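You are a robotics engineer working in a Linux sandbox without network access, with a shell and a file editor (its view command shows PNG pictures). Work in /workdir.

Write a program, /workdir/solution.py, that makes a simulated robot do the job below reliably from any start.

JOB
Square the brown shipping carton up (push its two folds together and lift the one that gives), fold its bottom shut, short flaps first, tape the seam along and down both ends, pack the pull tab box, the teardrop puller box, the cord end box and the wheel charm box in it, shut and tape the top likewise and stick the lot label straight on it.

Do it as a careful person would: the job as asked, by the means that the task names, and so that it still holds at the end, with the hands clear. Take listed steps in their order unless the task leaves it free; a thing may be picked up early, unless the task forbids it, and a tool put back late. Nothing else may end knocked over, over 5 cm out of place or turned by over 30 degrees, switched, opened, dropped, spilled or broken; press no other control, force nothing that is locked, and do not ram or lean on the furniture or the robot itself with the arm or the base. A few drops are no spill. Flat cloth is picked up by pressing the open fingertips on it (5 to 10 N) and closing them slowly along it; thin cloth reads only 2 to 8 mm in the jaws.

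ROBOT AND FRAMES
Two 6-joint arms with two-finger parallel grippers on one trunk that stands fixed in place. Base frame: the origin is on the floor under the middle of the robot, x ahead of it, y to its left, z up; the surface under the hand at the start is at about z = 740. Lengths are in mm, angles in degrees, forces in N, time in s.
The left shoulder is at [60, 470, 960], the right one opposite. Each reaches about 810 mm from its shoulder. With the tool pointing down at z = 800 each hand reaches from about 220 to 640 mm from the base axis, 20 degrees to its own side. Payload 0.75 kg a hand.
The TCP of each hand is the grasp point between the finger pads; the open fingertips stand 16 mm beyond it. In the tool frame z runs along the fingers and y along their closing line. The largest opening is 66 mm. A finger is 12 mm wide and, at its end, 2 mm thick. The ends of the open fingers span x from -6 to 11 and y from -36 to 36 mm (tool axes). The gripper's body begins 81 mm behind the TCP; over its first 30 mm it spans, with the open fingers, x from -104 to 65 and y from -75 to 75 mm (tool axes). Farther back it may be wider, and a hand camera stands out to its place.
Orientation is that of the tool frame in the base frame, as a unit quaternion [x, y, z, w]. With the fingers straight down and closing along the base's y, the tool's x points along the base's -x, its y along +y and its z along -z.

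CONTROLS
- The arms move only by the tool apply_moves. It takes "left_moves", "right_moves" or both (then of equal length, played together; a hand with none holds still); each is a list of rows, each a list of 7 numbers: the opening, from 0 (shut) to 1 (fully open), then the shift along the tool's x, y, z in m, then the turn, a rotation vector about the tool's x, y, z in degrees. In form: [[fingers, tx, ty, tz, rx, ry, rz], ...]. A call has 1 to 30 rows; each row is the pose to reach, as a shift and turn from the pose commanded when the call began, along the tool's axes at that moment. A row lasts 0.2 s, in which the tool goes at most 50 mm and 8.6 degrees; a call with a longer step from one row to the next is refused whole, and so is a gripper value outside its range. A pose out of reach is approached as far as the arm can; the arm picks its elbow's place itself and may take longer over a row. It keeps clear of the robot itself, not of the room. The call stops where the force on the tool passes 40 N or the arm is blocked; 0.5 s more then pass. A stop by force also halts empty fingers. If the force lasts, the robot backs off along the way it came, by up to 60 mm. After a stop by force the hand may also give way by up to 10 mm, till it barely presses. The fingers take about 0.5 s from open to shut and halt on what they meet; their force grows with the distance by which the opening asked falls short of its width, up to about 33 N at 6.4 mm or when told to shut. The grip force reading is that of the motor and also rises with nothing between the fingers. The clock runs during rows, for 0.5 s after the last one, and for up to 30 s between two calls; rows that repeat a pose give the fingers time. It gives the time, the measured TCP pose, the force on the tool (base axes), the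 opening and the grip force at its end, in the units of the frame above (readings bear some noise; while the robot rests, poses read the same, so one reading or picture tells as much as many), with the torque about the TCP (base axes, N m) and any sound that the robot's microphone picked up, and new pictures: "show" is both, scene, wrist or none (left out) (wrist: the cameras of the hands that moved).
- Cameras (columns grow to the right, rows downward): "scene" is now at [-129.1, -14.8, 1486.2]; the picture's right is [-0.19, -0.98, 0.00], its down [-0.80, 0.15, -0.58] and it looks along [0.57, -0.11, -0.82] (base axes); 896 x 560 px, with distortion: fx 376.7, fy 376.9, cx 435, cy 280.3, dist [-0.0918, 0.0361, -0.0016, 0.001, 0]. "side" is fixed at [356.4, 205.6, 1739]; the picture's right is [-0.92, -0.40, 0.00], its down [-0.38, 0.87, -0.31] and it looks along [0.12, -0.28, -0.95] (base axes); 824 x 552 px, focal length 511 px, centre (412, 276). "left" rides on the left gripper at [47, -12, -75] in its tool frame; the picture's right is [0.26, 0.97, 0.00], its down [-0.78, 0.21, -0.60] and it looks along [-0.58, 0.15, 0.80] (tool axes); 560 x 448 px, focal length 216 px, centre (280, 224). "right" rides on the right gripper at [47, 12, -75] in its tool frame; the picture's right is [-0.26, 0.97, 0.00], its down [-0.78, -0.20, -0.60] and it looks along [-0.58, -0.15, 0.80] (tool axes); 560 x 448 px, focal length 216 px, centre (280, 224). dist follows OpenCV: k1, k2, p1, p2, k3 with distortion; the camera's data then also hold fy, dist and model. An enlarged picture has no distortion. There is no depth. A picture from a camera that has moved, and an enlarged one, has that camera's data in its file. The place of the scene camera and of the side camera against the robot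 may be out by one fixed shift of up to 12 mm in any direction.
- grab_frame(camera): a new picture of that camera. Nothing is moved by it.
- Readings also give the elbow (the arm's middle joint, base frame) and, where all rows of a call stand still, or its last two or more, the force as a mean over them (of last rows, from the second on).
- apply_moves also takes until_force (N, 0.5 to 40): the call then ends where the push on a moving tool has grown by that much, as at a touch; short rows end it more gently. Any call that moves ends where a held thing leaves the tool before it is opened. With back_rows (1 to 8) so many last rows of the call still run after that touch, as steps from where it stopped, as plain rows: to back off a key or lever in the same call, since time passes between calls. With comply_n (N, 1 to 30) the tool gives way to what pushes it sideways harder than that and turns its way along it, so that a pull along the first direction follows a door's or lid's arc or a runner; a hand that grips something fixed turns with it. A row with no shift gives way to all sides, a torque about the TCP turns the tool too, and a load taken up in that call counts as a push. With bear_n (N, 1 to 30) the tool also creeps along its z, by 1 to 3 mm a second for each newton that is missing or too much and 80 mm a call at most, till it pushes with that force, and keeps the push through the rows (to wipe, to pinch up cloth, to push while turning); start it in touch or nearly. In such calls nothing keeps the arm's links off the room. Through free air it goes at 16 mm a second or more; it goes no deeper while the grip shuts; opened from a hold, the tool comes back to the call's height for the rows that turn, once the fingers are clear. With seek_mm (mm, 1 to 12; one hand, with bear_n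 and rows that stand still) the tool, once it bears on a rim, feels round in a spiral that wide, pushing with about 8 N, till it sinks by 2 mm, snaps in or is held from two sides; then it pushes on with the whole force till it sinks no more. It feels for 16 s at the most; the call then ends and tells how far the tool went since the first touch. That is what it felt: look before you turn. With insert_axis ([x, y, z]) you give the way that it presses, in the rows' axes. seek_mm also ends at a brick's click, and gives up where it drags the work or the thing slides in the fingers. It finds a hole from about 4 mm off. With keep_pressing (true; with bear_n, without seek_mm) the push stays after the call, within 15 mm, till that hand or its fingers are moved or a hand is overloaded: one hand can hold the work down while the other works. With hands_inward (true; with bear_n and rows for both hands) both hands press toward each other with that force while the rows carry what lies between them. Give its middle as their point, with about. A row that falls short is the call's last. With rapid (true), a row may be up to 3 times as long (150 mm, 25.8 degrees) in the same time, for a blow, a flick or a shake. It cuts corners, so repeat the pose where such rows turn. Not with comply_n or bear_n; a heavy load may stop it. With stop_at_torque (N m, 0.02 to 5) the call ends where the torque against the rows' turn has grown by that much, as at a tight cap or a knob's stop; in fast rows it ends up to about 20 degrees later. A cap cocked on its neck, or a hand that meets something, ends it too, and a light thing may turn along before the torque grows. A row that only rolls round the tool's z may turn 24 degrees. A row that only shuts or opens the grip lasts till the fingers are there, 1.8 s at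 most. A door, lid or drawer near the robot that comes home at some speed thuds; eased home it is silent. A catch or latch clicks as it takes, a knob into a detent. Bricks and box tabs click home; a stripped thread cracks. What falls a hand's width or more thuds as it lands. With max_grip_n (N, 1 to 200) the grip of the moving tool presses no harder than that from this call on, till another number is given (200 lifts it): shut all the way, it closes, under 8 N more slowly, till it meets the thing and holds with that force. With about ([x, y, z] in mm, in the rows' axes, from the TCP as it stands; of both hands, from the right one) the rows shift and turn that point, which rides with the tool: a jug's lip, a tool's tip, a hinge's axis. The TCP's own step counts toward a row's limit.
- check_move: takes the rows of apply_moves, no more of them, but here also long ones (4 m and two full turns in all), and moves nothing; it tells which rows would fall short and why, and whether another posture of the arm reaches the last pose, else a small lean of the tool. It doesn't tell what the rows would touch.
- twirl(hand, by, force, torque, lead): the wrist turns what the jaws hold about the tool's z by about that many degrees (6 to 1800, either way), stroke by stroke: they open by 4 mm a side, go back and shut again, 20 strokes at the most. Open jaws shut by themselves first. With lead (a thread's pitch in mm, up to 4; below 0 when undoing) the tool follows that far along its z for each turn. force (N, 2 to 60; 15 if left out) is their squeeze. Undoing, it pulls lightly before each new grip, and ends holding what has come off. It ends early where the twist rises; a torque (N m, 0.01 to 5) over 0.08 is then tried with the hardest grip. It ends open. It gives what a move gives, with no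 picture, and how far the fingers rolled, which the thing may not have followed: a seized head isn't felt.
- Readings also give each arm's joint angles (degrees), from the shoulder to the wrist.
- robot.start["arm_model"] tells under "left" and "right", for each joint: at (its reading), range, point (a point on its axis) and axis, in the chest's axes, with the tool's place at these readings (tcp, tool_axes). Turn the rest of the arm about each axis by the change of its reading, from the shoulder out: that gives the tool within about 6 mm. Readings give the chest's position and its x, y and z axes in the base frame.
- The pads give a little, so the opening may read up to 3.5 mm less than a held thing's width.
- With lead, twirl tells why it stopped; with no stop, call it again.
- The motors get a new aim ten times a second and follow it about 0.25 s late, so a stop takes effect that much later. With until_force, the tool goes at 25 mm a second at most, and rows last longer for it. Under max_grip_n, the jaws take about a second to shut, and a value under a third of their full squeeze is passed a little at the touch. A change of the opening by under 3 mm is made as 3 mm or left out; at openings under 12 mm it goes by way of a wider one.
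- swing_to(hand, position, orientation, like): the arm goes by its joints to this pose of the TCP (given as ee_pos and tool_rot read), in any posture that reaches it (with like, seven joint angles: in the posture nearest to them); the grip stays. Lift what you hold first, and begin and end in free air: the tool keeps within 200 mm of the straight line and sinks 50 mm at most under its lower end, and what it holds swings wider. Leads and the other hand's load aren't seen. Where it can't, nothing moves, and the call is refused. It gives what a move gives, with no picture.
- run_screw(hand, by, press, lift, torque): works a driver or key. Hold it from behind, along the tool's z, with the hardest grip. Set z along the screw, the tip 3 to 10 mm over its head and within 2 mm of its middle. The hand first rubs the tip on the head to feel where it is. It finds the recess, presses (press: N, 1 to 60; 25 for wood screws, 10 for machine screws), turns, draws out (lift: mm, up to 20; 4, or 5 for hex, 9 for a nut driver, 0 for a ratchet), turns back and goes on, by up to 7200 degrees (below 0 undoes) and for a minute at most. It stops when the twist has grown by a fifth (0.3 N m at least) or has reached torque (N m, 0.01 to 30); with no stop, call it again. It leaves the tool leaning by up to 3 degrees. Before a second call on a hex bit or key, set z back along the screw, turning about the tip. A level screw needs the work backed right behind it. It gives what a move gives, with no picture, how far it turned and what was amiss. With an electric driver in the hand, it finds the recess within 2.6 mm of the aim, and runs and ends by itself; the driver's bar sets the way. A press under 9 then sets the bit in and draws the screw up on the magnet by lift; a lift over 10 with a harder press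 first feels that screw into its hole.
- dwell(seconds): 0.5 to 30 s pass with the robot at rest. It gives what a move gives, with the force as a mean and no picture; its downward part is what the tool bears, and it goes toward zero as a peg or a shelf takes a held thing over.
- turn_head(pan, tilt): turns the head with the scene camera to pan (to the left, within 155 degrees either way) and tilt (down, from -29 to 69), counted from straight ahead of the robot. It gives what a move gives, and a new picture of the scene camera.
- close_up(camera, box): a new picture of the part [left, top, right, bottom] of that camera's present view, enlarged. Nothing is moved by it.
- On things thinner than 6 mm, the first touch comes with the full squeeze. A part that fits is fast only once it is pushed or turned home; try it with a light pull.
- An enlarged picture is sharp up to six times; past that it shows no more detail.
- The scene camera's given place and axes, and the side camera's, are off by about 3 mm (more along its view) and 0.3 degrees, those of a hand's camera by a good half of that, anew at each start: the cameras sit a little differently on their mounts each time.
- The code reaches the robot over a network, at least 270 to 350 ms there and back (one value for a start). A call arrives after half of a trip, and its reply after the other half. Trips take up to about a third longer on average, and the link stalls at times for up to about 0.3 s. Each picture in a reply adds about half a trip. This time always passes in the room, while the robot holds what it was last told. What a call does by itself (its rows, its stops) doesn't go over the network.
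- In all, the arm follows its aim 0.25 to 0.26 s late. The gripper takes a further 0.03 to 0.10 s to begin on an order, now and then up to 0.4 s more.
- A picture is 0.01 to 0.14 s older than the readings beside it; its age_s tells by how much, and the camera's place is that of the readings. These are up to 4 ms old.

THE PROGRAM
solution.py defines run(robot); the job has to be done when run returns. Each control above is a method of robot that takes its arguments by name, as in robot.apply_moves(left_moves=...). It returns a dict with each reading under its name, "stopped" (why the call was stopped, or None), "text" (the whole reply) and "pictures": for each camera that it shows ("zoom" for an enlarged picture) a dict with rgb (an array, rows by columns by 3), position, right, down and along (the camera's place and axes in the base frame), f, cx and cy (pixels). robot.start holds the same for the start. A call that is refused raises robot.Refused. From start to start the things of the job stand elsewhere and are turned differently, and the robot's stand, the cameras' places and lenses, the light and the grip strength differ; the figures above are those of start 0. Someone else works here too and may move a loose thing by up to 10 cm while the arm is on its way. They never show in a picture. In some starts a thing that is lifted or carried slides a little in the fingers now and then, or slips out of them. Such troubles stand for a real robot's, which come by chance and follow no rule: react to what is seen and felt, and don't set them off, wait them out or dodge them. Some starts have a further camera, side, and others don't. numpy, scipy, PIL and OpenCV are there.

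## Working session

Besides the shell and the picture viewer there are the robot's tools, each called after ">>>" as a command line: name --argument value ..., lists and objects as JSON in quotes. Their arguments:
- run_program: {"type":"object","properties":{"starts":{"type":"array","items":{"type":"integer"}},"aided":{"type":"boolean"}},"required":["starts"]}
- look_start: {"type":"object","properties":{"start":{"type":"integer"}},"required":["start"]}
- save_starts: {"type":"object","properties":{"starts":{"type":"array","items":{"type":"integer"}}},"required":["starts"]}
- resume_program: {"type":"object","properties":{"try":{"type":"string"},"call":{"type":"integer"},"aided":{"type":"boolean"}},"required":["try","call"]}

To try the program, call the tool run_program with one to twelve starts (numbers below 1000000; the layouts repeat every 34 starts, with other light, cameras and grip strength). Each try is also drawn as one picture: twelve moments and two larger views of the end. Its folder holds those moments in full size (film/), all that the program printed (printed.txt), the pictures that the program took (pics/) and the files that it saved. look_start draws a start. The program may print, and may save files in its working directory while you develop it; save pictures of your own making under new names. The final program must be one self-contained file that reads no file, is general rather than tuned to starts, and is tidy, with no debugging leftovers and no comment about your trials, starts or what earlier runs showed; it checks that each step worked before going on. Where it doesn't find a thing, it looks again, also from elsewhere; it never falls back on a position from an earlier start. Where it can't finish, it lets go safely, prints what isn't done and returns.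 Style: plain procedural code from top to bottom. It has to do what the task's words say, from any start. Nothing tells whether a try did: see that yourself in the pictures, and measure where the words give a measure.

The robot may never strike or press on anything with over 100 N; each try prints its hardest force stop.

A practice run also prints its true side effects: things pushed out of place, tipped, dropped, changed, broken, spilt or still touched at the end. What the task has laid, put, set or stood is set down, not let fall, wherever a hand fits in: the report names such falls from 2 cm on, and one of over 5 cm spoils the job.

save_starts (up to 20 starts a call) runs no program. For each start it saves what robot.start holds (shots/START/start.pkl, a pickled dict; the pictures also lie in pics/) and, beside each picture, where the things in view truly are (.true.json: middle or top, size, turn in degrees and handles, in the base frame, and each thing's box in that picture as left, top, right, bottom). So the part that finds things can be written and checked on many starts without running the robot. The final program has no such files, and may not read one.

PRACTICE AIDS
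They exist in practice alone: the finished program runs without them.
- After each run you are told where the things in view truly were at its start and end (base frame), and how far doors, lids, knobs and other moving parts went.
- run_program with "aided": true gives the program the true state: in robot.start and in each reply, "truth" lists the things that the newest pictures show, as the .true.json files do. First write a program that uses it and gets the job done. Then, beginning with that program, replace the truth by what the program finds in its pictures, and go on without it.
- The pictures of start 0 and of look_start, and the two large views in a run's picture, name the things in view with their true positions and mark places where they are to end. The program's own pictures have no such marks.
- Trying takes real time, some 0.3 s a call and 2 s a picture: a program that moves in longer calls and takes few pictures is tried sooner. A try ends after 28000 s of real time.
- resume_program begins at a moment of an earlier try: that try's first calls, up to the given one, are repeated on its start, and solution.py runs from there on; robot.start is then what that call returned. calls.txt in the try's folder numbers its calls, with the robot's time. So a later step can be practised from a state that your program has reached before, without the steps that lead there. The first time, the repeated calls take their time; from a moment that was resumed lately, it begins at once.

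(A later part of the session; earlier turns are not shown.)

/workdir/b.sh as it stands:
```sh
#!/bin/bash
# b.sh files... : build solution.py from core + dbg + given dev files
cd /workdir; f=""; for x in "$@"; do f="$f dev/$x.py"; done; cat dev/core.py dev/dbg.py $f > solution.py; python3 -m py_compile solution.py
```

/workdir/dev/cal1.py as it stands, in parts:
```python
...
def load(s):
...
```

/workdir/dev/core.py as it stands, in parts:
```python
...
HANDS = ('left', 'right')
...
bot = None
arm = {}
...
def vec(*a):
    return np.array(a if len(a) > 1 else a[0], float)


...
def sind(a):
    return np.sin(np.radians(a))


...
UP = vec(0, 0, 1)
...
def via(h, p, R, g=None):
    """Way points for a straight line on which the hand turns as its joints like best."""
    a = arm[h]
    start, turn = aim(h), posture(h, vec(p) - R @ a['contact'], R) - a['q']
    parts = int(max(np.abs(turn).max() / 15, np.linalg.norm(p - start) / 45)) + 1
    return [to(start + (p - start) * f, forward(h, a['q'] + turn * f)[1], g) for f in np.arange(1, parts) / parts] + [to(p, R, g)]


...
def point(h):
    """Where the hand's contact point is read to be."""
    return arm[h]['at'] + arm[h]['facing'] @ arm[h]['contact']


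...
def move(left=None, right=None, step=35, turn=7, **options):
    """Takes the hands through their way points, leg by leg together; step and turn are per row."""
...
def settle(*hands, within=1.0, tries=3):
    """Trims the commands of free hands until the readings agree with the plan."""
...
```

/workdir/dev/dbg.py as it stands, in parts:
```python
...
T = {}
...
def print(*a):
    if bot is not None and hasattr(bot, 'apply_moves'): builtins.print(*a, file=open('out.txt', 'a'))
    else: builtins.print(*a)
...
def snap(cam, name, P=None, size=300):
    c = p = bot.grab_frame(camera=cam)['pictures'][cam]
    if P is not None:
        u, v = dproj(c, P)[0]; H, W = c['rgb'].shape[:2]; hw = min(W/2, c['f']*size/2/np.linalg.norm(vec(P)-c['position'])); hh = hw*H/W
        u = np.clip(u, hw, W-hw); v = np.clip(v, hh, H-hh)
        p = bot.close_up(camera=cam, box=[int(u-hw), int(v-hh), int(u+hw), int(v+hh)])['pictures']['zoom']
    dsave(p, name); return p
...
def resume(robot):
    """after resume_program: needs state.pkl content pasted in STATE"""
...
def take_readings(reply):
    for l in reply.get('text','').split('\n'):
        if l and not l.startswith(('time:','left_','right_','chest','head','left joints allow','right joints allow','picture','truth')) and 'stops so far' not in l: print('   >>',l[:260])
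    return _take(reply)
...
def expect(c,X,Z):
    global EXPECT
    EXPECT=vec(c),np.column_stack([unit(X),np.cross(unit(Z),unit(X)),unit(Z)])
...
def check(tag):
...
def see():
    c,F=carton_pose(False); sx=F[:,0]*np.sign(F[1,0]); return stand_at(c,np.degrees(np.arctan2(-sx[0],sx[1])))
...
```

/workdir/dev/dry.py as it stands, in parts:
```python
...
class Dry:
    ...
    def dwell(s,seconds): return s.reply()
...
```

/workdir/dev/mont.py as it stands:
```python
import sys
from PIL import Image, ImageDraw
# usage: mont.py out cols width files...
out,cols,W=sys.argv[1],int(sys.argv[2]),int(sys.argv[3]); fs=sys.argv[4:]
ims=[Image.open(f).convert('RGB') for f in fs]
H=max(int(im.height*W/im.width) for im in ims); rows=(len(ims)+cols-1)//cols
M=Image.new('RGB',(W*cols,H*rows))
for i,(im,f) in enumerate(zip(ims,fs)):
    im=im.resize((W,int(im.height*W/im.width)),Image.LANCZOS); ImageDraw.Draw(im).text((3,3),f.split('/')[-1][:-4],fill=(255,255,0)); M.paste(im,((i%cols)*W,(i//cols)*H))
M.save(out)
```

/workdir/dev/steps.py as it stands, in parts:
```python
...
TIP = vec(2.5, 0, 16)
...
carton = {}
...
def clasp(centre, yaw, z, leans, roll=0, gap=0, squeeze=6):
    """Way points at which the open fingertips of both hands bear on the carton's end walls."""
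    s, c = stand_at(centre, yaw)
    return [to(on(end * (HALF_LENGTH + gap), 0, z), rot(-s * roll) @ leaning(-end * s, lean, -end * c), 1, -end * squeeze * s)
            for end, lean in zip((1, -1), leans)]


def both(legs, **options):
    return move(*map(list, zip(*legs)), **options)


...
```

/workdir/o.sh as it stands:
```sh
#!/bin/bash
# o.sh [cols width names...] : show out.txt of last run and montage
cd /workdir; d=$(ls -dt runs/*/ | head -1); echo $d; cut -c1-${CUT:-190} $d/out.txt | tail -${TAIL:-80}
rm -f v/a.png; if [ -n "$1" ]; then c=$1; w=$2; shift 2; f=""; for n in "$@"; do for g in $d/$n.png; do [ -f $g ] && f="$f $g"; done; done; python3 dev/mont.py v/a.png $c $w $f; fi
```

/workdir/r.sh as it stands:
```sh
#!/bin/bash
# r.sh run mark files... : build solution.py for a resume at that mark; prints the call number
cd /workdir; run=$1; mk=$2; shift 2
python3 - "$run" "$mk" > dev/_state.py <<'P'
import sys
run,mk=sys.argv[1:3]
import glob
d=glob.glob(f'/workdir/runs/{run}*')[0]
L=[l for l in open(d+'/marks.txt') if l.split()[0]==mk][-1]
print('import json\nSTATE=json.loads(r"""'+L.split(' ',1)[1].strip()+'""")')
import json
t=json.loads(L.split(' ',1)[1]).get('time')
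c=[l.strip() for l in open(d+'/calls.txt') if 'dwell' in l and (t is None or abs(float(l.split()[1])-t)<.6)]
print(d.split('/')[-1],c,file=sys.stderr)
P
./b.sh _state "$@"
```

View /workdir/runs/052_start29/film.png

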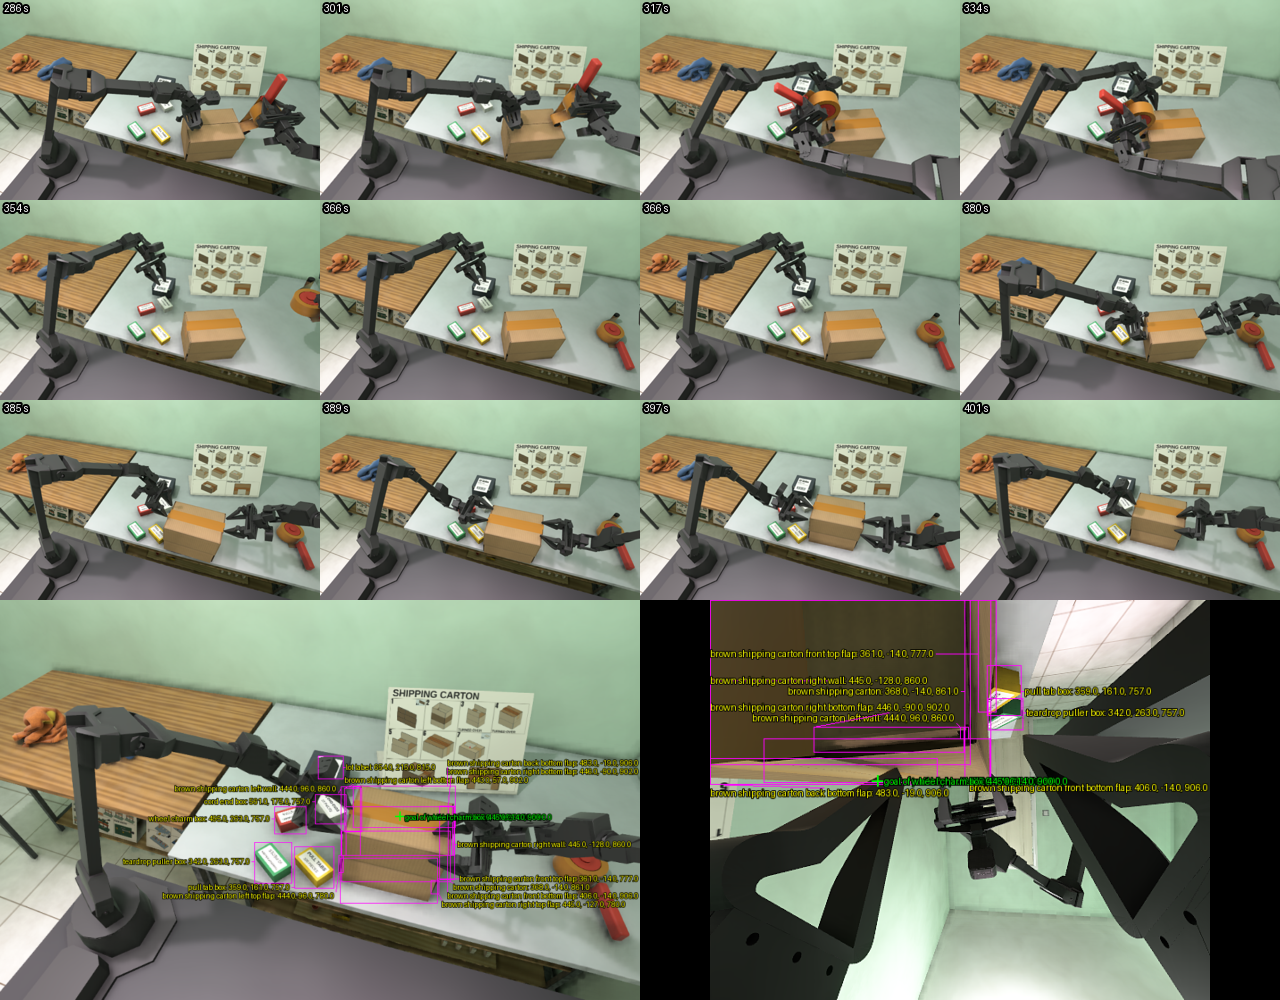

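```bash
cd /workdir; ls runs/052_start29/film; python3 - <<'E'
from PIL import Image
import glob
fs=sorted(glob.glob('/workdir/runs/052_start29/film/*'))[7:11]
ims=[Image.open(f) for f in fs]; print(ims[0].size)
W,H=ims[0].size
o=Image.new('RGB',(1400,800))
for i,im in enumerate(ims): o.paste(im.crop((int(W*.35),int(H*.3),W,int(H*.95))).resize((700,400),Image.LANCZOS),(700*(i%2),400*(i//2)))
o.save('/workdir/v/a.png')
E
```

```text
00_286s.png
01_301s.png
02_317s.png
03_334s.png
04_354s.png
05_366s.png
06_366s.png
07_380s.png
08_385s.png
09_389s.png
10_397s.png
11_401s.png
(640, 400)
```

View /workdir/v/a.png

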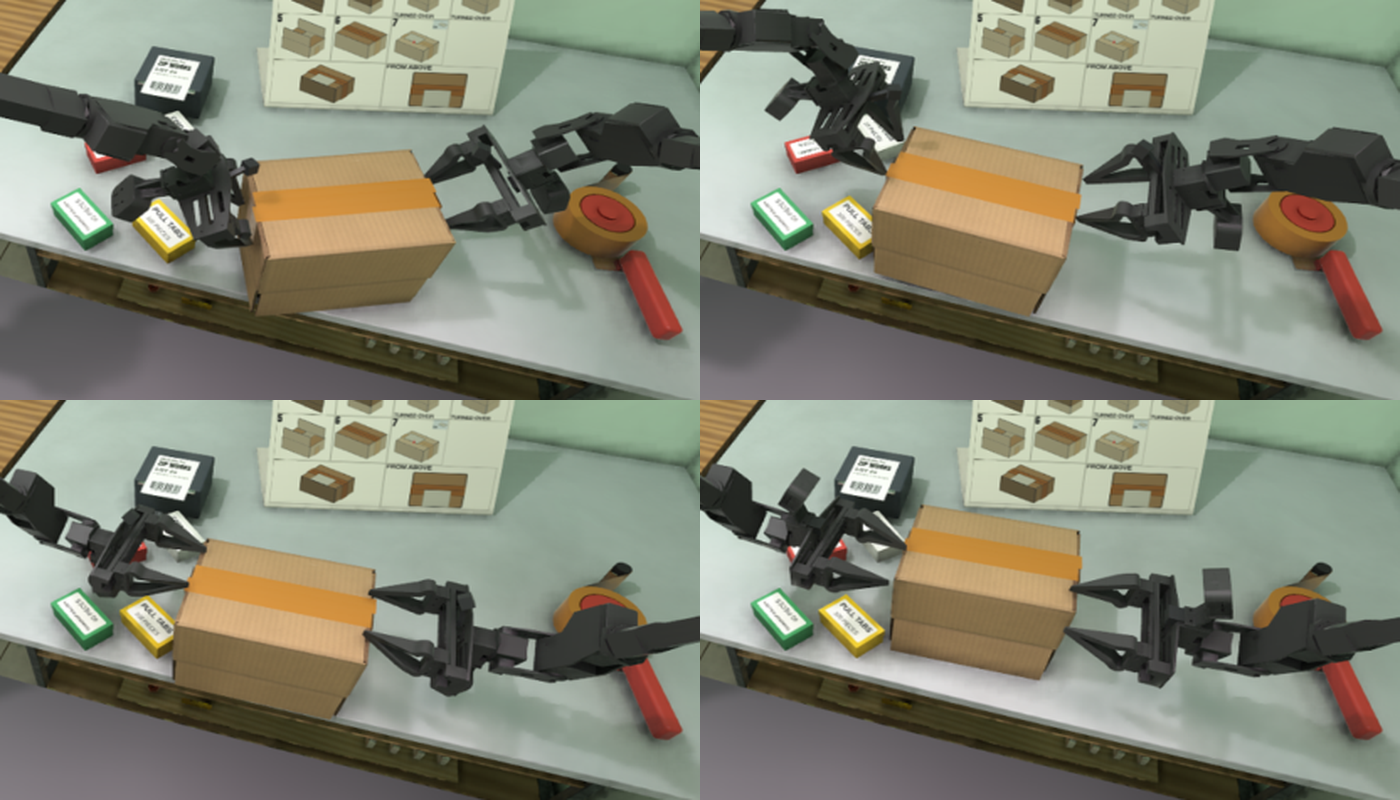

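```bash
cd /workdir; cat > dev/e28.py <<'E'
MARKS=()
def run(robot):
    resume(robot); expect([372,-79,861],[-.35,.94,0],-UP); see()
    was = carton['centre'], carton['yaw']
    for h in HANDS: arm[h]['contact'] = TIP
    L=(30,45)
    first = clasp(*was, 960, L, gap=70, squeeze=0)
    move(*[via(h, *way[:3]) for h, way in zip(HANDS, first)])
    both([clasp(*was, 860, L, gap=22, squeeze=0)]); settle(*HANDS)
    def st(t):
        check(t); K=np.column_stack([carton['s'],carton['c'],UP]); print('      F',K.T@arm['left']['force'],K.T@arm['right']['force'])
    st('free')
    for sq in (6,10,15):
        both([clasp(*was, 860, L, gap=4, squeeze=0), clasp(*was, 860, L,gap=4,squeeze=sq), clasp(*was, 860, L,gap=4,squeeze=sq)], step=6); st(f'clasp{sq}')
        both([clasp(*was, 885, L,gap=4,squeeze=sq)],step=8); st('up')
        take_readings(bot.dwell(seconds=3)); st('wait')
        both([clasp(*was, 860, L,gap=4,squeeze=sq)],step=8); st('down')
        both([clasp(*was, 860, L,gap=4,squeeze=0),clasp(*was, 860, L,gap=16,squeeze=0)],step=8); see(); was = carton['centre'], carton['yaw']
E
./r.sh 051 back steps e28; python3 dev/dry.py
```

```text
dry done051_start29 ['211 365.4 s dwell']
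```

>>> resume_program --try "051_start29" --call 211 --aided true

```text
start 29: the program crashed; ended at 415 s after 41 calls; force stops 0; side effects: lot carton right is still touched; lot carton left is still touched; picture: runs/053_start29/film.png
truly, at the start (base frame, mm): pull tab box middle [355.0, 142.0, 757.0], turned -127.0 degrees; brown shipping carton inside top [474.0, -34.0, 818.0], turned -92.0 degrees; teardrop puller box middle [342.0, 263.0, 757.0], turned 54.0 degrees; cord end box middle [557.0, 146.0, 757.0], turned -133.0 degrees; wheel charm box middle [495.0, 263.0, 757.0], turned 129.0 degrees; lot label middle [654.0, 215.0, 815.0], turned -90.0 degrees; brown shipping carton left bottom flap middle [435.0, 2.0, 748.0], turned to 0.0 degrees (shut 90.0, open 0.0); brown shipping carton front bottom flap middle [430.0, -33.0, 742.0], turned to 0.0 degrees (shut 90.0, open 0.0); brown shipping carton back bottom flap middle [425.0, -182.0, 751.0], turned to 0.0 degrees (shut 90.0, open 0.0); brown shipping carton right bottom flap middle [428.0, -218.0, 744.0], turned to -0.0 degrees (shut 90.0, open 0.0); brown shipping carton left wall middle [515.0, 0.0, 748.0], turned to 2.0 degrees (shut 90.0, open 0.0); brown shipping carton back wall middle [509.0, -185.0, 751.0], turned to 178.0 degrees (shut 90.0, open 0.0); brown shipping carton left top flap middle [595.0, -3.0, 748.0], turned to 0.0 degrees (shut 90.0, open 0.0); label feeder middle [680.0, 215.0, 777.0], turned -90.0 degrees; brown shipping carton front top flap middle [597.0, -38.0, 742.0], turned to 0.0 degrees (shut 90.0, open 0.0)
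truly, at the end (base frame, mm): brown shipping carton middle [300.0, -120.0, 861.0], turned -66.0 degrees; pull tab box middle [355.0, 142.0, 757.0], turned -127.0 degrees; brown shipping carton inside top [371.0, -89.0, 901.0], turned -66.0 degrees; teardrop puller box middle [342.0, 263.0, 757.0], turned 54.0 degrees; cord end box middle [561.0, 175.0, 757.0], turned -135.0 degrees; wheel charm box middle [495.0, 263.0, 757.0], turned 129.0 degrees; lot label middle [654.0, 215.0, 815.0], turned -90.0 degrees; brown shipping carton left wall middle [326.0, 11.0, 861.0], turned to 88.0 degrees (shut 90.0, open 0.0); brown shipping carton right wall middle [417.0, -193.0, 861.0], turned to 88.0 degrees (shut 90.0, open 0.0); brown shipping carton right bottom flap middle [403.0, -158.0, 903.0], turned to 89.9 degrees (shut 90.0, open 0.0); brown shipping carton left bottom flap middle [340.0, -24.0, 903.0], turned to 89.9 degrees (shut 90.0, open 0.0); brown shipping carton left top flap middle [326.0, 11.0, 782.0], turned to 0.2 degrees (shut 90.0, open 0.0); brown shipping carton right top flap middle [417.0, -193.0, 782.0], turned to -0.0 degrees (shut 90.0, open 0.0); brown shipping carton back bottom flap middle [408.0, -78.0, 907.0], turned to 90.1 degrees (shut 90.0, open 0.0); brown shipping carton front bottom flap middle [335.0, -105.0, 907.0], turned to 90.2 degrees (shut 90.0, open 0.0); brown shipping carton back wall middle [443.0, -62.0, 861.0], turned to 92.0 degrees (shut 90.0, open 0.0)
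truly, parts that move: brown shipping carton left bottom flap turns from 90 (shut) to 0 (open) degrees: 0 at the start, 0 to 90 on the way, 89.9 at the end; brown shipping carton front bottom flap turns from 90 (shut) to 0 (open) degrees: 0 at the start, 0 to 90.3 on the way, 90.2 at the end; brown shipping carton back bottom flap turns from 90 (shut) to 0 (open) degrees: 0 at the start, 0 to 90.3 on the way, 90.1 at the end; brown shipping carton right bottom flap turns from 90 (shut) to 0 (open) degrees: -0 at the start, -0 to 90.2 on the way, 89.9 at the end; brown shipping carton left wall turns from 90 (shut) to 0 (open) degrees: 2 at the start, 2 to 88.1 on the way, 88 at the end; brown shipping carton back wall turns from 90 (shut) to 0 (open) degrees: 178 at the start, 92 to 178 on the way, 92 at the end; brown shipping carton left top flap turns from 90 (shut) to 0 (open) degrees: 0 at the start, 0 to 1 on the way, 0.2 at the end; brown shipping carton front top flap turns from 90 (shut) to 0 (open) degrees: 0 at the start, 0 to 0 on the way, 0 at the end
Traceback (most recent call last):
  File "solution.py", line 694, in run
    both([clasp(*was, 860, L, gap=4, squeeze=0), clasp(*was, 860, L,gap=4,squeeze=sq), clasp(*was, 860, L,gap=4,squeeze=sq)], step=6); st(f'clasp{sq}')
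    ~~~~^^^^^^^^^^^^^^^^^^^^^^^^^^^^^^^^^^^^^^^^^^^^^^^^^^^^^^^^^^^^^^^^^^^^^^^^^^^^^^^^^^^^^^^^^^^^^^^^^^^^^^^^^^^^^^^^^^^^^^^^^^^^^
  File "solution.py", line 656, in both
    return move(*map(list, zip(*legs)), **options)
  File "solution.py", line 274, in move
    return send(rows, **options)
  File "solution.py", line 454, in send
    raise GiveUp('stopped')
<run_path>.GiveUp: stopped
```

```bash
cd /workdir; CUT=220 ./o.sh | sed 's/bbf.*|/|/'
```

```text
runs/053_start29/
free      t=382 d [  0.2   0.7 861.2] yaw 0.6 tilt 0 | L [ 1.9 -0.9 -1.2] R [-0.3  2.2 -0.5] 
      F [ 7.9 -3.1  1.7] [  1.5 -10.9   1.3]
clasp6    t=384 d [ -2.4  -0.9 861.2] yaw 0.8 tilt 0 | L [ 0.7 -0.9 -1. ] R [-1.6  6.9  3.5] 
      F [14.9 -1.6  3.9] [-12.1  10.6  -3.9]
up        t=387 d [ -2.6  -2.2 862.5] yaw 0.8 tilt 1 | L [ 0.6  0.3 -4.5] R [-1.3  7.2  5.6] 
      F [12.5 -0.8 -8.7] [-10.1   0.2  -7.7]
wait      t=392 d [ -3.6  -1.5 861.8] yaw 0.9 tilt 1 | L [-0.4  0.4 -2. ] R [-1.9  8.1  6.7] 
      F [10.5  0.7 -7.4] [-11.5   2.7  -6. ]
down      t=394 d [ -3.8  -1.9 862.6] yaw 1.0 tilt 1 | L [-1.2  1.  -0.1] R [-3.7  7.4  5.1] 
      F [7.7 2.5 5.3] [-11.6   2.1   4.8]
clasp10   t=400 d [ -2.6  -3.9 864.4] yaw 0.7 tilt 3 | L [ 0.   0.2 -3.2] R [-2.  11.3  8.9] 
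      F [30.2 -2.7  2.5] [-17.5  -6.8   2.1]
up        t=402 d [ -3.6  -4.5 867.5] yaw 0.8 tilt 5 | L [ 0.5  0.4 -9.7] R [-0.8 14.  14.3] 
      F [ 20.8   0.5 -11.4] [-18.2   0.2  -5.7]
wait      t=407 d [ -4.5  -4.5 866.7] yaw 0.8 tilt 4 | L [-0.6  0.9 -6.9] R [-2.1 14.8 15.6] 
      F [16.9  0.9 -9.4] [-18.6   1.9  -4.2]
down      t=409 d [ -4.9  -3.3 864.6] yaw 1.1 tilt 3 | L [-2.6  0.2  0.6] R [-5.1 13.3 10.7] 
      F [12.6  0.7  5.6] [-19.8   1.7   5.7]
   >> stopped in row 8 (right hand): the arm was blocked (hand on something outside); the commanded pose is now the measured one
stopped: stopped in row 8 (right hand): the arm was blocked (hand on something outside); the commanded pose is now the measured one
abort t=415 l aim [327.9  21.7 859.8] err [0. 0. 0.] rot [-0. -0.  0.] F [-1.8  2.9 -1.2] w 65.5 J [ 57.   21.6 103.8  12.5  24.4 158.7]
abort t=415 r aim [ 435.  -193.7  877.2] err [0. 0. 0.] rot [ 0. -0. -0.] F [-1.5 -0.6  0.8] w 65.7 J [15.1 29.5 97.6 56.5 68.7 56.4]
```

```bash
cd /workdir; cat > dev/e28.py <<'E'
MARKS=('mid',)
def run(robot):
    resume(robot); expect([372,-79,861],[-.35,.94,0],-UP); see()
    was = carton['centre'], carton['yaw']
    for h in HANDS: arm[h]['contact'] = TIP
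    L=(30,45)
    first = clasp(*was, 960, L, gap=70, squeeze=0)
    move(*[via(h, *way[:3]) for h, way in zip(HANDS, first)])
    both([clasp(*was, 860, L, gap=22, squeeze=0)])
    def st(t):
        check(t); K=np.column_stack([carton['s'],carton['c'],UP]); print('      F',K.T@arm['left']['force'],K.T@arm['right']['force'])
    both([clasp(*was, 860, L, gap=4, squeeze=0), clasp(*was, 860, L,gap=4,squeeze=4)], step=6)
    snap('left','l0',point('left'),150); snap('right','r0',point('right'),150)
    goal=vec(400,-20,0),-4
    both([clasp(was[0] + (goal[0] - was[0]) * f, was[1] + (goal[1] - was[1]) * f, 860, L,gap=4,squeeze=4) for f in (1 / 3, 2 / 3, 1)], step=15, turn=4); st('slid')
    both([clasp(*goal, 860, L, gap=4, squeeze=0),clasp(*goal, 875, L, gap=25, squeeze=0)]); see(); was = carton['centre'], carton['yaw']
    L=(90,90)
    both([clasp(*was, 900, L, gap=25, squeeze=0),clasp(*was, 900, L,90, gap=25, squeeze=0),clasp(*was, 900, L,180, gap=25, squeeze=0),clasp(*was, 860, L,180, gap=15, squeeze=0)]); settle(*HANDS)
    st('mid')
    for sq in (4,8):
        both([clasp(*was, 860, L,180, gap=0, squeeze=0), clasp(*was, 860, L,180,squeeze=sq), clasp(*was, 860, L,180,squeeze=sq)], step=6); st(f'clasp{sq}')
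        snap('left',f'l{sq}',point('left'),150); snap('right',f'r{sq}',point('right'),150)
        both([clasp(*was, 885, L,180,squeeze=sq)],step=8); st('up')
        take_readings(bot.dwell(seconds=3)); st('wait')
        both([clasp(*was, 860, L,180,squeeze=sq)],step=8); st('down')
        both([clasp(*was, 860, L,180,squeeze=0),clasp(*was, 860, L,180,gap=16,squeeze=0)],step=8); see(); was = carton['centre'], carton['yaw']
E
./r.sh 051 back steps e28; python3 dev/dry.py
```

```text
L [228, 186] l [327.  42. 860.] [  49.   39.  128.  161.   80. -175.] miss 3 j5 margin 0
L [228] l [327.  42. 860.] [  49.   39.  130.  160.   79. -175.] miss 6 j5 margin 0
L [228] l [327.  42. 860.] [  49.   39.  128.  161.   79. -175.] miss 8 j5 margin 0
L [228] l [327.  42. 860.] [  49.   39.  130.  160.   79. -175.] miss 11 j5 margin 0
L [231, 186] l [332.  28. 860.] [  51.   40.  125.  162.   76. -175.] miss 10 j5 margin 0
L [233, 186] l [332.  28. 885.] [  51.   33.  128.  161.   73. -175.] miss 7 j5 margin 0
L [235, 186] l [332.  28. 860.] [  51.   40.  125.  162.   77. -175.] miss 6 j5 margin 0
L [236, 186] l [327.  43. 860.] [  49.   38.  130.  160.   80. -175.] miss 8 j5 margin 0
L [231, 186] l [332.  28. 860.] [  51.   40.  125.  162.   76. -175.] miss 7 j5 margin 0
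L [233, 186] l [332.  28. 885.] [  51.   33.  127.  161.   73. -175.] miss 5 j5 margin 0
L [235, 186] l [332.  28. 860.] [  51.   40.  125.  162.   77. -175.] miss 5 j5 margin 0
L [236, 186] l [327.  43. 860.] [  49.   38.  130.  160.   80. -175.] miss 7 j5 margin 0
dry done051_start29 ['211 365.4 s dwell']
```

>>> resume_program --try "051_start29" --call 211 --aided true

```text
start 29: the program ran to its end; ended at 436 s after 62 calls; force stops 0; side effects: none; picture: runs/054_start29/film.png
truly, at the start (base frame, mm): pull tab box middle [355.0, 142.0, 757.0], turned -127.0 degrees; brown shipping carton inside top [474.0, -34.0, 818.0], turned -92.0 degrees; teardrop puller box middle [342.0, 263.0, 757.0], turned 54.0 degrees; cord end box middle [557.0, 146.0, 757.0], turned -133.0 degrees; wheel charm box middle [495.0, 263.0, 757.0], turned 129.0 degrees; lot label middle [654.0, 215.0, 815.0], turned -90.0 degrees; brown shipping carton left bottom flap middle [435.0, 2.0, 748.0], turned to 0.0 degrees (shut 90.0, open 0.0); brown shipping carton front bottom flap middle [430.0, -33.0, 742.0], turned to 0.0 degrees (shut 90.0, open 0.0); brown shipping carton back bottom flap middle [425.0, -182.0, 751.0], turned to 0.0 degrees (shut 90.0, open 0.0); brown shipping carton right bottom flap middle [428.0, -218.0, 744.0], turned to -0.0 degrees (shut 90.0, open 0.0); brown shipping carton left wall middle [515.0, 0.0, 748.0], turned to 2.0 degrees (shut 90.0, open 0.0); brown shipping carton back wall middle [509.0, -185.0, 751.0], turned to 178.0 degrees (shut 90.0, open 0.0); brown shipping carton left top flap middle [595.0, -3.0, 748.0], turned to 0.0 degrees (shut 90.0, open 0.0); label feeder middle [680.0, 215.0, 777.0],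 turned -90.0 degrees; brown shipping carton front top flap middle [597.0, -38.0, 742.0], turned to 0.0 degrees (shut 90.0, open 0.0)
truly, at the end (base frame, mm): brown shipping carton middle [259.0, -25.0, 857.0], turned -88.0 degrees; pull tab box middle [355.0, 142.0, 757.0], turned -127.0 degrees; brown shipping carton inside top [334.0, -22.0, 899.0], turned -88.0 degrees; teardrop puller box middle [342.0, 263.0, 757.0], turned 54.0 degrees; cord end box middle [561.0, 175.0, 757.0], turned -135.0 degrees; wheel charm box middle [495.0, 263.0, 757.0], turned 129.0 degrees; lot label middle [654.0, 215.0, 815.0], turned -90.0 degrees; brown shipping carton right wall middle [340.0, -136.0, 859.0], turned to 88.1 degrees (shut 90.0, open 0.0); brown shipping carton left wall middle [332.0, 87.0, 859.0], turned to 88.1 degrees (shut 90.0, open 0.0); brown shipping carton right bottom flap middle [338.0, -98.0, 901.0], turned to 89.8 degrees (shut 90.0, open 0.0); brown shipping carton left bottom flap middle [330.0, 49.0, 901.0], turned to 89.8 degrees (shut 90.0, open 0.0); brown shipping carton left top flap middle [334.0, 87.0, 779.0], turned to 0.2 degrees (shut 90.0, open 0.0); brown shipping carton right top flap middle [342.0, -136.0, 779.0], turned to 0.2 degrees (shut 90.0, open 0.0); brown shipping carton back bottom flap middle [373.0, -26.0, 906.0], turned to 90.0 degrees (shut 90.0, open 0.0); brown shipping carton front bottom flap middle [295.0, -24.0, 903.0], turned to 90.1 degrees (shut 90.0, open 0.0); brown shipping carton back wall middle [412.0, -24.0, 862.0], turned to 91.9 degrees (shut 90.0, open 0.0)
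truly, parts that move: brown shipping carton left bottom flap turns from 90 (shut) to 0 (open) degrees: 0 at the start, 0 to 90 on the way, 89.8 at the end; brown shipping carton front bottom flap turns from 90 (shut) to 0 (open) degrees: 0 at the start, 0 to 90.3 on the way, 90.1 at the end; brown shipping carton back bottom flap turns from 90 (shut) to 0 (open) degrees: 0 at the start, 0 to 90.3 on the way, 90 at the end; brown shipping carton right bottom flap turns from 90 (shut) to 0 (open) degrees: -0 at the start, -0 to 90.2 on the way, 89.8 at the end; brown shipping carton left wall turns from 90 (shut) to 0 (open) degrees: 2 at the start, 2 to 88.1 on the way, 88.1 at the end; brown shipping carton back wall turns from 90 (shut) to 0 (open) degrees: 178 at the start, 91.9 to 178 on the way, 91.9 at the end; brown shipping carton left top flap turns from 90 (shut) to 0 (open) degrees: 0 at the start, 0 to 2.1 on the way, 0.2 at the end; brown shipping carton front top flap turns from 90 (shut) to 0 (open) degrees: 0 at the start, 0 to 0 on the way, 0 at the end
```

```bash
cd /workdir; CUT=220 ./o.sh 2 560 l0 r0 l8 r8 | sed 's/bbf.*|/|/'
```

```text
runs/054_start29/
slid      t=384 d [ -5.6 -66.9 859.3] yaw 3.3 tilt 2 | L [-1.5  0.5  3.7] R [-3.8  6.2  1.5] 
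      F [ 12.1 -11.3   0.8] [-2.1 11.1 -6.2]
mid       t=400 d [  0.    0.  858.9] yaw 0.0 tilt 2 | L [-0.  -1.3  0.4] R [1.2 2.7 0.9] 
      F [ 2.  -1.2 -8.4] [-0.7 -1.6 -6.5]
clasp4    t=404 d [ -1.5   0.6 858.9] yaw 1.2 tilt 2 | L [-0.9 -2.2  0.5] R [ 0.2  5.4 -0.6] 
      F [ 9.  -7.   9.1] [-7.7 -2.9  3.7]
up        t=408 d [ -2.5  -1.3 883.4] yaw 1.1 tilt 2 | L [-2.  -3.8 -1.4] R [-1.   2.9 -0.2] 
      F [  1.4   5.1 -11.5] [ -2.1   6.7 -10.9]
wait      t=413 d [ -2.5  -1.7 883.8] yaw 1.1 tilt 2 | L [-1.9 -4.3 -1.1] R [-1.1  2.3 -0.1] 
      F [ 2.1  3.7 -8.9] [ -2.9   4.4 -10.7]
down      t=416 d [ -2.8   0.8 859.7] yaw 1.0 tilt 2 | L [-2.6 -1.5  0.6] R [-0.9  5.   0.9] 
      F [10.  -5.6  7.5] [-7.3 -5.7  6.7]
clasp8    t=421 d [ -1.9   0.8 859. ] yaw 1.1 tilt 2 | L [-1.3 -1.8 -0.8] R [-0.2  4.6  0.5] 
      F [13.9 -5.6  5.5] [-11.8  -2.    2.1]
up        t=425 d [ -2.5  -1.4 883.4] yaw 1.0 tilt 2 | L [-1.9 -3.7 -1.3] R [-0.8  2.  -0.2] 
      F [  2.7   6.4 -11.7] [ -5.5   7.1 -11.4]
wait      t=430 d [ -2.3  -1.9 883.7] yaw 1.1 tilt 2 | L [-1.7 -4.2 -1.2] R [-0.9  1.3  0.4] 
      F [  4.5   4.  -11.3] [ -5.2   6.1 -10.6]
down      t=432 d [ -2.1   0.6 860. ] yaw 1.1 tilt 2 | L [-1.4 -2.3  1.2] R [-0.2  4.5  1.8] 
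      F [11.8 -6.1  7.1] [-11.1  -4.2   5.1]
```

View /workdir/v/a.png

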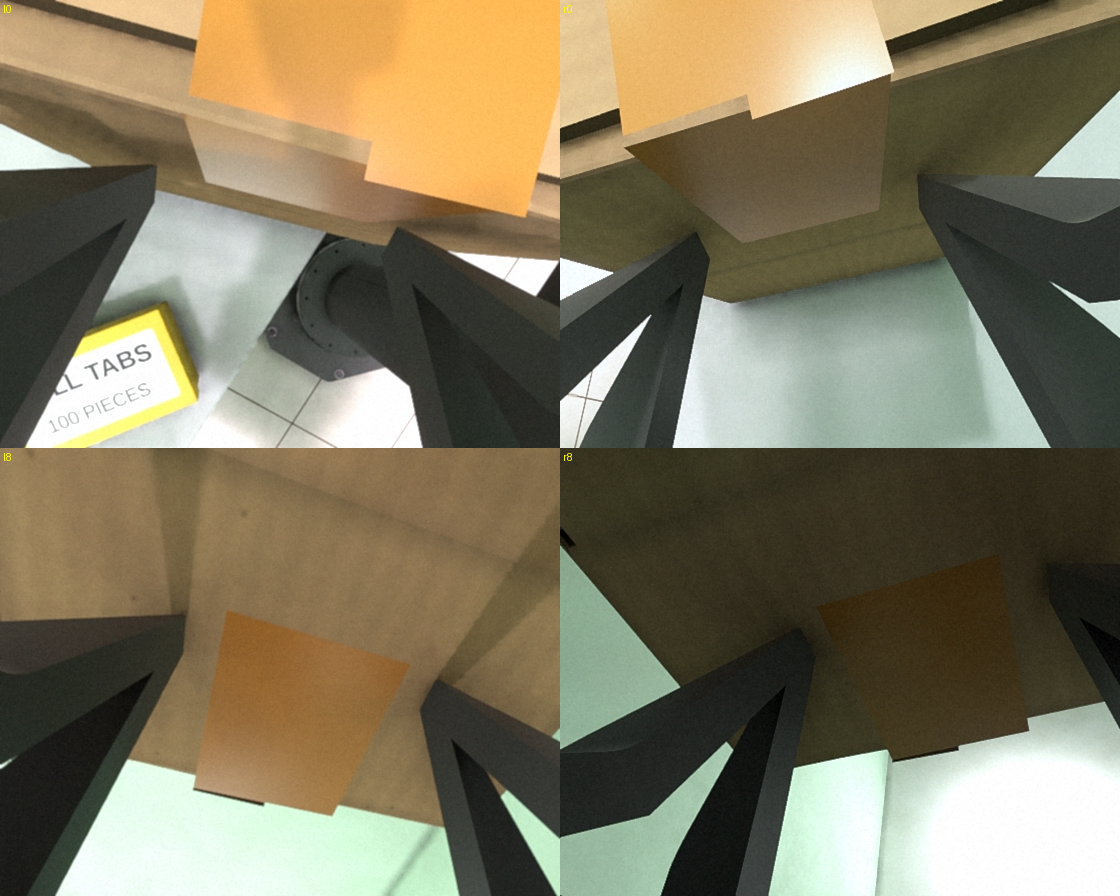

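```bash
cd /workdir; cat > dev/e28.py <<'E'
MARKS=('mid2',)
def run(robot):
    resume(robot); expect([336,-22,861],[0,1,0],-UP); see()
    was = carton['centre'], carton['yaw']; L=(90,90)
    def st(t): check(t)
    both([clasp(*was, 860, L,180, gap=0, squeeze=0), clasp(*was, 860, L,180,squeeze=5), clasp(*was, 860, L,180,squeeze=5)], step=6)
    goal=vec(400,-20,0),-6
    both([clasp(*was, 880, L,180,squeeze=5),clasp(*goal, 880, L,180,squeeze=5),clasp(*goal, 858, L,180,squeeze=5)],step=10)
    both([clasp(*goal, 860, L,180,squeeze=0),clasp(*goal, 860, L,180,gap=16,squeeze=0)],step=8); see(); was = carton['centre'], carton['yaw']
    st('mid2')
    for roll,z,fs in ((180,860,(15,25,35,45)),(0,880,(15,25,35))):
      if roll==0: both([clasp(*was, 910, (90,90),r,gap=25,squeeze=0) for r in (180,90,0)])
      for f in fs:
        L=(90+f,)*2 if roll else (90-f,)*2; g=5.5*sind(f)
        both([clasp(*was, z, L,roll, gap=14, squeeze=0)])
        both([clasp(*was, z, L,roll, gap=g, squeeze=0), clasp(*was, z, L,roll,g,5), clasp(*was, z, L,roll,g,5)], step=6)
        both([clasp(*was, z+25, L,roll,g,5)],step=8); st(f'up{roll} {f}')
        both([clasp(*was, z, L,roll,g,5),clasp(*was, z, L,roll,g,0),clasp(*was, z, L,roll,16,0)],step=8); see(); was = carton['centre'], carton['yaw']
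E
./r.sh 054 mid steps e28; python3 dev/dry.py
```

```text
L [216, 186] l [336.  92. 860.] [  32.   40.  123.  121.   82. -166.] j5 margin 8
L [216, 186] r [ 336. -136.  860.] [  26.   39.  127.  109.   86. -169.] j5 margin 4
L [218, 186] r [ 388. -133.  858.] [  24.   41.  121.  113.   83. -166.] j5 margin 6
dry done054_start29 ['235 402.0 s dwell']
```

>>> resume_program --try "054_start29" --call 235 --aided true

```text
start 29: the program ran to its end; ended at 484 s after 68 calls; force stops 0; side effects: none; picture: runs/055_start29/film.png
truly, at the start (base frame, mm): pull tab box middle [355.0, 142.0, 757.0], turned -127.0 degrees; brown shipping carton inside top [474.0, -34.0, 818.0], turned -92.0 degrees; teardrop puller box middle [342.0, 263.0, 757.0], turned 54.0 degrees; cord end box middle [557.0, 146.0, 757.0], turned -133.0 degrees; wheel charm box middle [495.0, 263.0, 757.0], turned 129.0 degrees; lot label middle [654.0, 215.0, 815.0], turned -90.0 degrees; brown shipping carton left bottom flap middle [435.0, 2.0, 748.0], turned to 0.0 degrees (shut 90.0, open 0.0); brown shipping carton front bottom flap middle [430.0, -33.0, 742.0], turned to 0.0 degrees (shut 90.0, open 0.0); brown shipping carton back bottom flap middle [425.0, -182.0, 751.0], turned to 0.0 degrees (shut 90.0, open 0.0); brown shipping carton right bottom flap middle [428.0, -218.0, 744.0], turned to -0.0 degrees (shut 90.0, open 0.0); brown shipping carton left wall middle [515.0, 0.0, 748.0], turned to 2.0 degrees (shut 90.0, open 0.0); brown shipping carton back wall middle [509.0, -185.0, 751.0], turned to 178.0 degrees (shut 90.0, open 0.0); brown shipping carton left top flap middle [595.0, -3.0, 748.0], turned to 0.0 degrees (shut 90.0, open 0.0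); label feeder middle [680.0, 215.0, 777.0], turned -90.0 degrees; brown shipping carton front top flap middle [597.0, -38.0, 742.0], turned to 0.0 degrees (shut 90.0, open 0.0)
truly, at the end (base frame, mm): brown shipping carton middle [316.0, -37.0, 861.0], turned -85.0 degrees; pull tab box middle [356.0, 146.0, 757.0], turned -126.0 degrees; brown shipping carton inside top [392.0, -30.0, 901.0], turned -85.0 degrees; teardrop puller box middle [342.0, 263.0, 757.0], turned 54.0 degrees; cord end box middle [561.0, 175.0, 757.0], turned -135.0 degrees; wheel charm box middle [495.0, 263.0, 757.0], turned 129.0 degrees; lot label middle [654.0, 215.0, 815.0], turned -90.0 degrees; brown shipping carton right wall middle [402.0, -144.0, 861.0], turned to 88.0 degrees (shut 90.0, open 0.0); brown shipping carton left wall middle [383.0, 79.0, 861.0], turned to 88.0 degrees (shut 90.0, open 0.0); brown shipping carton right bottom flap middle [400.0, -106.0, 903.0], turned to 89.8 degrees (shut 90.0, open 0.0); brown shipping carton left bottom flap middle [385.0, 41.0, 903.0], turned to 89.8 degrees (shut 90.0, open 0.0); brown shipping carton right top flap middle [402.0, -144.0, 782.0], turned to 0.1 degrees (shut 90.0, open 0.0); brown shipping carton left top flap middle [383.0, 78.0, 782.0], turned to 1.3 degrees (shut 90.0, open 0.0); brown shipping carton back bottom flap middle [431.0, -32.0, 907.0], turned to 89.9 degrees (shut 90.0, open 0.0); brown shipping carton front bottom flap middle [354.0, -33.0, 907.0], turned to 90.1 degrees (shut 90.0, open 0.0); brown shipping carton back wall middle [469.0, -29.0, 861.0], turned to 92.0 degrees (shut 90.0, open 0.0)
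truly, parts that move: brown shipping carton left bottom flap turns from 90 (shut) to 0 (open) degrees: 0 at the start, 0 to 90 on the way, 89.8 at the end; brown shipping carton front bottom flap turns from 90 (shut) to 0 (open) degrees: 0 at the start, 0 to 90.3 on the way, 90.1 at the end; brown shipping carton back bottom flap turns from 90 (shut) to 0 (open) degrees: 0 at the start, 0 to 90.3 on the way, 89.9 at the end; brown shipping carton right bottom flap turns from 90 (shut) to 0 (open) degrees: -0 at the start, -0 to 90.2 on the way, 89.8 at the end; brown shipping carton left wall turns from 90 (shut) to 0 (open) degrees: 2 at the start, 2 to 88.1 on the way, 88 at the end; brown shipping carton back wall turns from 90 (shut) to 0 (open) degrees: 178 at the start, 92 to 178 on the way, 92 at the end; brown shipping carton left top flap turns from 90 (shut) to 0 (open) degrees: 0 at the start, 0 to 3.9 on the way, 1.3 at the end; brown shipping carton front top flap turns from 90 (shut) to 0 (open) degrees: 0 at the start, 0 to 0 on the way, 0 at the end
```

```bash
cd /workdir; CUT=220 ./o.sh | sed 's/bbf.*|/|/'
```

```text
runs/055_start29/
mid2      t=410 d [  0.    0.  861.2] yaw 0.0 tilt 0 | L [-1.8  0.2  1.2] R [0.1 0.6 1.3] 
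up180 15  t=418 d [ -2.4  -0.7 886.9] yaw 1.2 tilt 1 | L [-2.4 -1.8  0.5] R [-0.8  2.6  1.8] 
up180 25  t=427 d [ -0.1  -2.  861.2] yaw 1.5 tilt 0 | L [0.5 5.2 5.3] R [1.7 4.7 3.6] 
up180 35  t=436 d [ -0.3  -1.  861.2] yaw 1.5 tilt 0 | L [-0.   3.3  4.4] R [1.3 4.  3.7] 
up180 45  t=444 d [ -1.   -1.8 861.2] yaw 1.7 tilt 0 | L [-0.1  3.5  3.2] R [0.7 4.5 3.3] 
up0 15    t=462 d [ -2.4  -1.6 886.6] yaw 1.1 tilt 1 | L [-1.5 -2.3 -0.6] R [-0.6  2.4  1.3] 
up0 25    t=471 d [ -1.9  -3.7 869.4] yaw 1.3 tilt 1 | L [0.2 3.4 2.1] R [0.1 5.  3.2] 
up0 35    t=480 d [ -1.7  -1.6 868.6] yaw 1.7 tilt 1 | L [0.4 2.7 1.5] R [0.4 5.8 3.8] 
```

```bash
cd /workdir
cat dev/lay.py | head -50; python3 - <<'E'
import json,glob,numpy as np
for s in range(34):
    T={}
    for f in glob.glob(f'/workdir/shots/{s}/pics/*.true.json'):
        d=json.load(open(f)); d=d if isinstance(d,list) else d.get('things',d.get('truth'))
        for t in d: T[t['name'].replace('brown shipping carton','C')]=t
    g=T.get('red tape gun'); c=T.get('C'); l=T.get('lot label'); f=T.get('label feeder')
    b=[T[n] for n in T if n.endswith(' box') and 'goal' not in n]
    P=lambda t:('%4d,%4d,%4d'%(*t.get('centre',t.get('top'))[:2],t['yaw'])) if t else ' '*14
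    print('%2d'%s,'C',P(c),'G',P(g),'L',P(l),'B',' |'.join(P(x) for x in b))
E
```

```text
import json,glob,numpy as np,cv2
def truth(s):
    T={}
    for f in glob.glob(f'/workdir/shots/{s}/pics/*.true.json'):
        t=json.load(open(f))
        for x in (t if isinstance(t,list) else t.get('things',t)): T[x['name'].replace('brown shipping carton','C')]=x
    return T
if __name__=='__main__':
    import pickle,sys
    sys.path.insert(0,'/workdir/dev'); from rect import *
    tiles=[]
    for s in range(34):
        T=truth(s); st=pickle.load(open(f'/workdir/shots/{s}/start.pkl','rb'))
        f=lambda n:'%4d %4d %4d'%(*T[n]['centre'][:2],T[n]['yaw']) if n in T else '   -    -    -'
        print(s,'C',f('C'),'|gun',f('red tape gun'),'|fd',f('label feeder'),'side' in st['pictures'])
        c=st['pictures']['scene']
        im=rect(c,A(0,0,740),A(0,-1,0),A(1,0,0),(-600,750),(150,900),s=.24,grid=100)
        cv2.putText(im,str(s),(150,20),0,.6,(255,0,0),2); tiles.append(im)
    tiles+= [tiles[0]*0]
    Image.fromarray(np.vstack([np.hstack(tiles[i:i+5]) for i in range(0,35,5)])).save('/workdir/v/a.png')
 0 C                G                L  645,  87, -95 B  416,  34,  -2 | 402, 156,-176 | 527,  41, -67 | 536, 160,   7
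 1 C  424,-117, -65 G                L  654, 119, -78 B  371, 111,  29 | 426, 251,  34 | 487,  95, 179 | 551, 195, 112
 2 C  468,-109, -87 G                L  592,  98, -74 B  315,  72,-138 | 348, 219, 128 | 469, 131,  65 | 507, 257, 115
 3 C  470, -90, -90 G                L  654, 165, -90 B  393, 129, 162 | 397, 244, -89 | 537, 119,-111 | 540, 250, 169
 4 C  439,-120, -91 G                L  587, 166, -90 B  327, 118, 171 | 356, 240, 120 | 472,  70,  18 | 484, 258, -24
 5 C  339,-191, -52 G                L  554, 115, -90 B  335,  48,  -3 | 306, 149, -74 | 457,  86, 179 | 434, 183, -87
 6 C  370,-240, -90 G                L  554,  15, -90 B  265, -31, 176 | 265,  91, -38 | 458, -63, 121 | 423,  71, -21
 7 C  398,-152, -88 G                L  575,  96, -77 B  299,  46, 104 | 347, 200,  77 | 428,  30, 150 | 456, 200,  15
 8 C  405,-196, -58 G                L  604,  70, -87 B  333,   5,-171 | 308, 161, -13 | 475,  34,  89 | 480, 148,  38
 9 C  414, -77, -72 G                L  604, 215, -90 B  322, 144, -37 | 300, 264,-175 | 518, 163, 101 | 463, 288, 156
10 C                G                L  654, 115, -90 B  407,  34,-114 | 388, 191,  48 | 549,  47, -13 | 547, 143, 179
11 C                G                L  638,  75, -81 B  371,  36,  45 | 345, 174,  10 | 490,  25,   3 | 503, 170,  22
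12 C                G                L  645, 171,-101 B  364, 106,  28 | 399, 221, -42 | 513,  79, 103 | 497, 215,  95
13 C  470, -90, -90 G                L  654, 165, -90 B  385,  95, -46 | 341, 233,  49 | 520, 128, 124 | 510, 220,   2
14 C  470,-140, -90 G                L  654, 115, -90 B  385,  60,   3 | 352, 154,  46 | 494,  36, -54 | 534, 161,  47
15 C  509,-138, -89 G                L  704, 158, -89 B  480,  93,  41 | 401, 250,   9 | 600,  81,  79 | 598, 253,-102
16 C  470,-140, -90 G                L  654, 115, -90 B  372,  25, 162 | 332, 159,  81 | 510,  60,  -2 | 492, 174,  81
17 C                G                L  598, 157, -79 B  339,  91, 100 | 372, 254,  49 | 478,  93,  54 | 492, 211, -86
18 C  427,-208, -84 G                L  596,  21, -82 B  321,  -7,-153 | 328, 124,-145 | 439,  43, -83 | 476, 146, 169
19 C                G                L  601,  37, -90 B  327,  38,  39 | 334, 141, 162 | 499,  40,  68 | 468, 157, -35
20 C  449,-268, -70 G                L  598,  69, -90 B  326, -18, 177 | 314,  89, -65 | 507,   2, 108 | 453, 132, -36
21 C  433,-234,-118 G                L  605,  58,-108 B  312,  -8,-109 | 315, 148, -82 | 478,  -8,  48 | 491, 132, -58
22 C  429,-127, -73 G                L  647,  98, -91 B  373,  64, -39 | 369, 189, 152 | 531,  53,  -1 | 492, 165,  21
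23 C  384,-215, -90 G                L  604,  65, -90 B  326,  35, -44 | 316, 152, -64 | 498,  -9, 121 | 489, 157, 130
24 C                G                L  600, 175, -98 B  345, 125,  -6 | 347, 278,  17 | 485, 189,   7 | 472, 304,-127
25 C  409,-194, -82 G                L  603,  80, -96 B  324,  -6, 154 | 313, 160,-163 | 468,  26, -25 | 461, 145,  61
26 C  470,-140, -90 G                L  654, 115, -90 B  414,  38,  84 | 350, 158, 150 | 527,  57, -22 | 518, 153,   1
27 C  413,-130, -95 G                L  594, 174, -93 B  299, 132, -64 | 299, 277, -96 | 458, 186,   2 | 462, 280,-137
28 C  471,-109, -63 G                L  640,  75,-107 B  404,  72,  35 | 372, 194,  41 | 528,  76,-180 | 521, 168,   6
29 C                G                L  654, 215, -90 B  355, 142,-127 | 342, 263,  54 | 557, 146,-133 | 495, 263, 129
30 C  435,-147,-108 G                L  599, 164, -85 B  347,  94,-113 | 312, 238, 115 | 504,  85,-108 | 469, 199,-174
31 C  412,-223, -83 G                L  604,  65, -90 B  300, -25,-100 | 358, 130, -71 | 484,   3, 174 | 478, 149,  11
32 C  436,-245, -68 G                L  592,  46, -84 B  361,  -2, -96 | 321, 102,   6 | 487,  15, 165 | 456, 158,-148
33 C                G                L  622, 102, -94 B  356,  87, 104 | 341, 199, 162 | 495,  25, -69 | 509, 210, 111
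```

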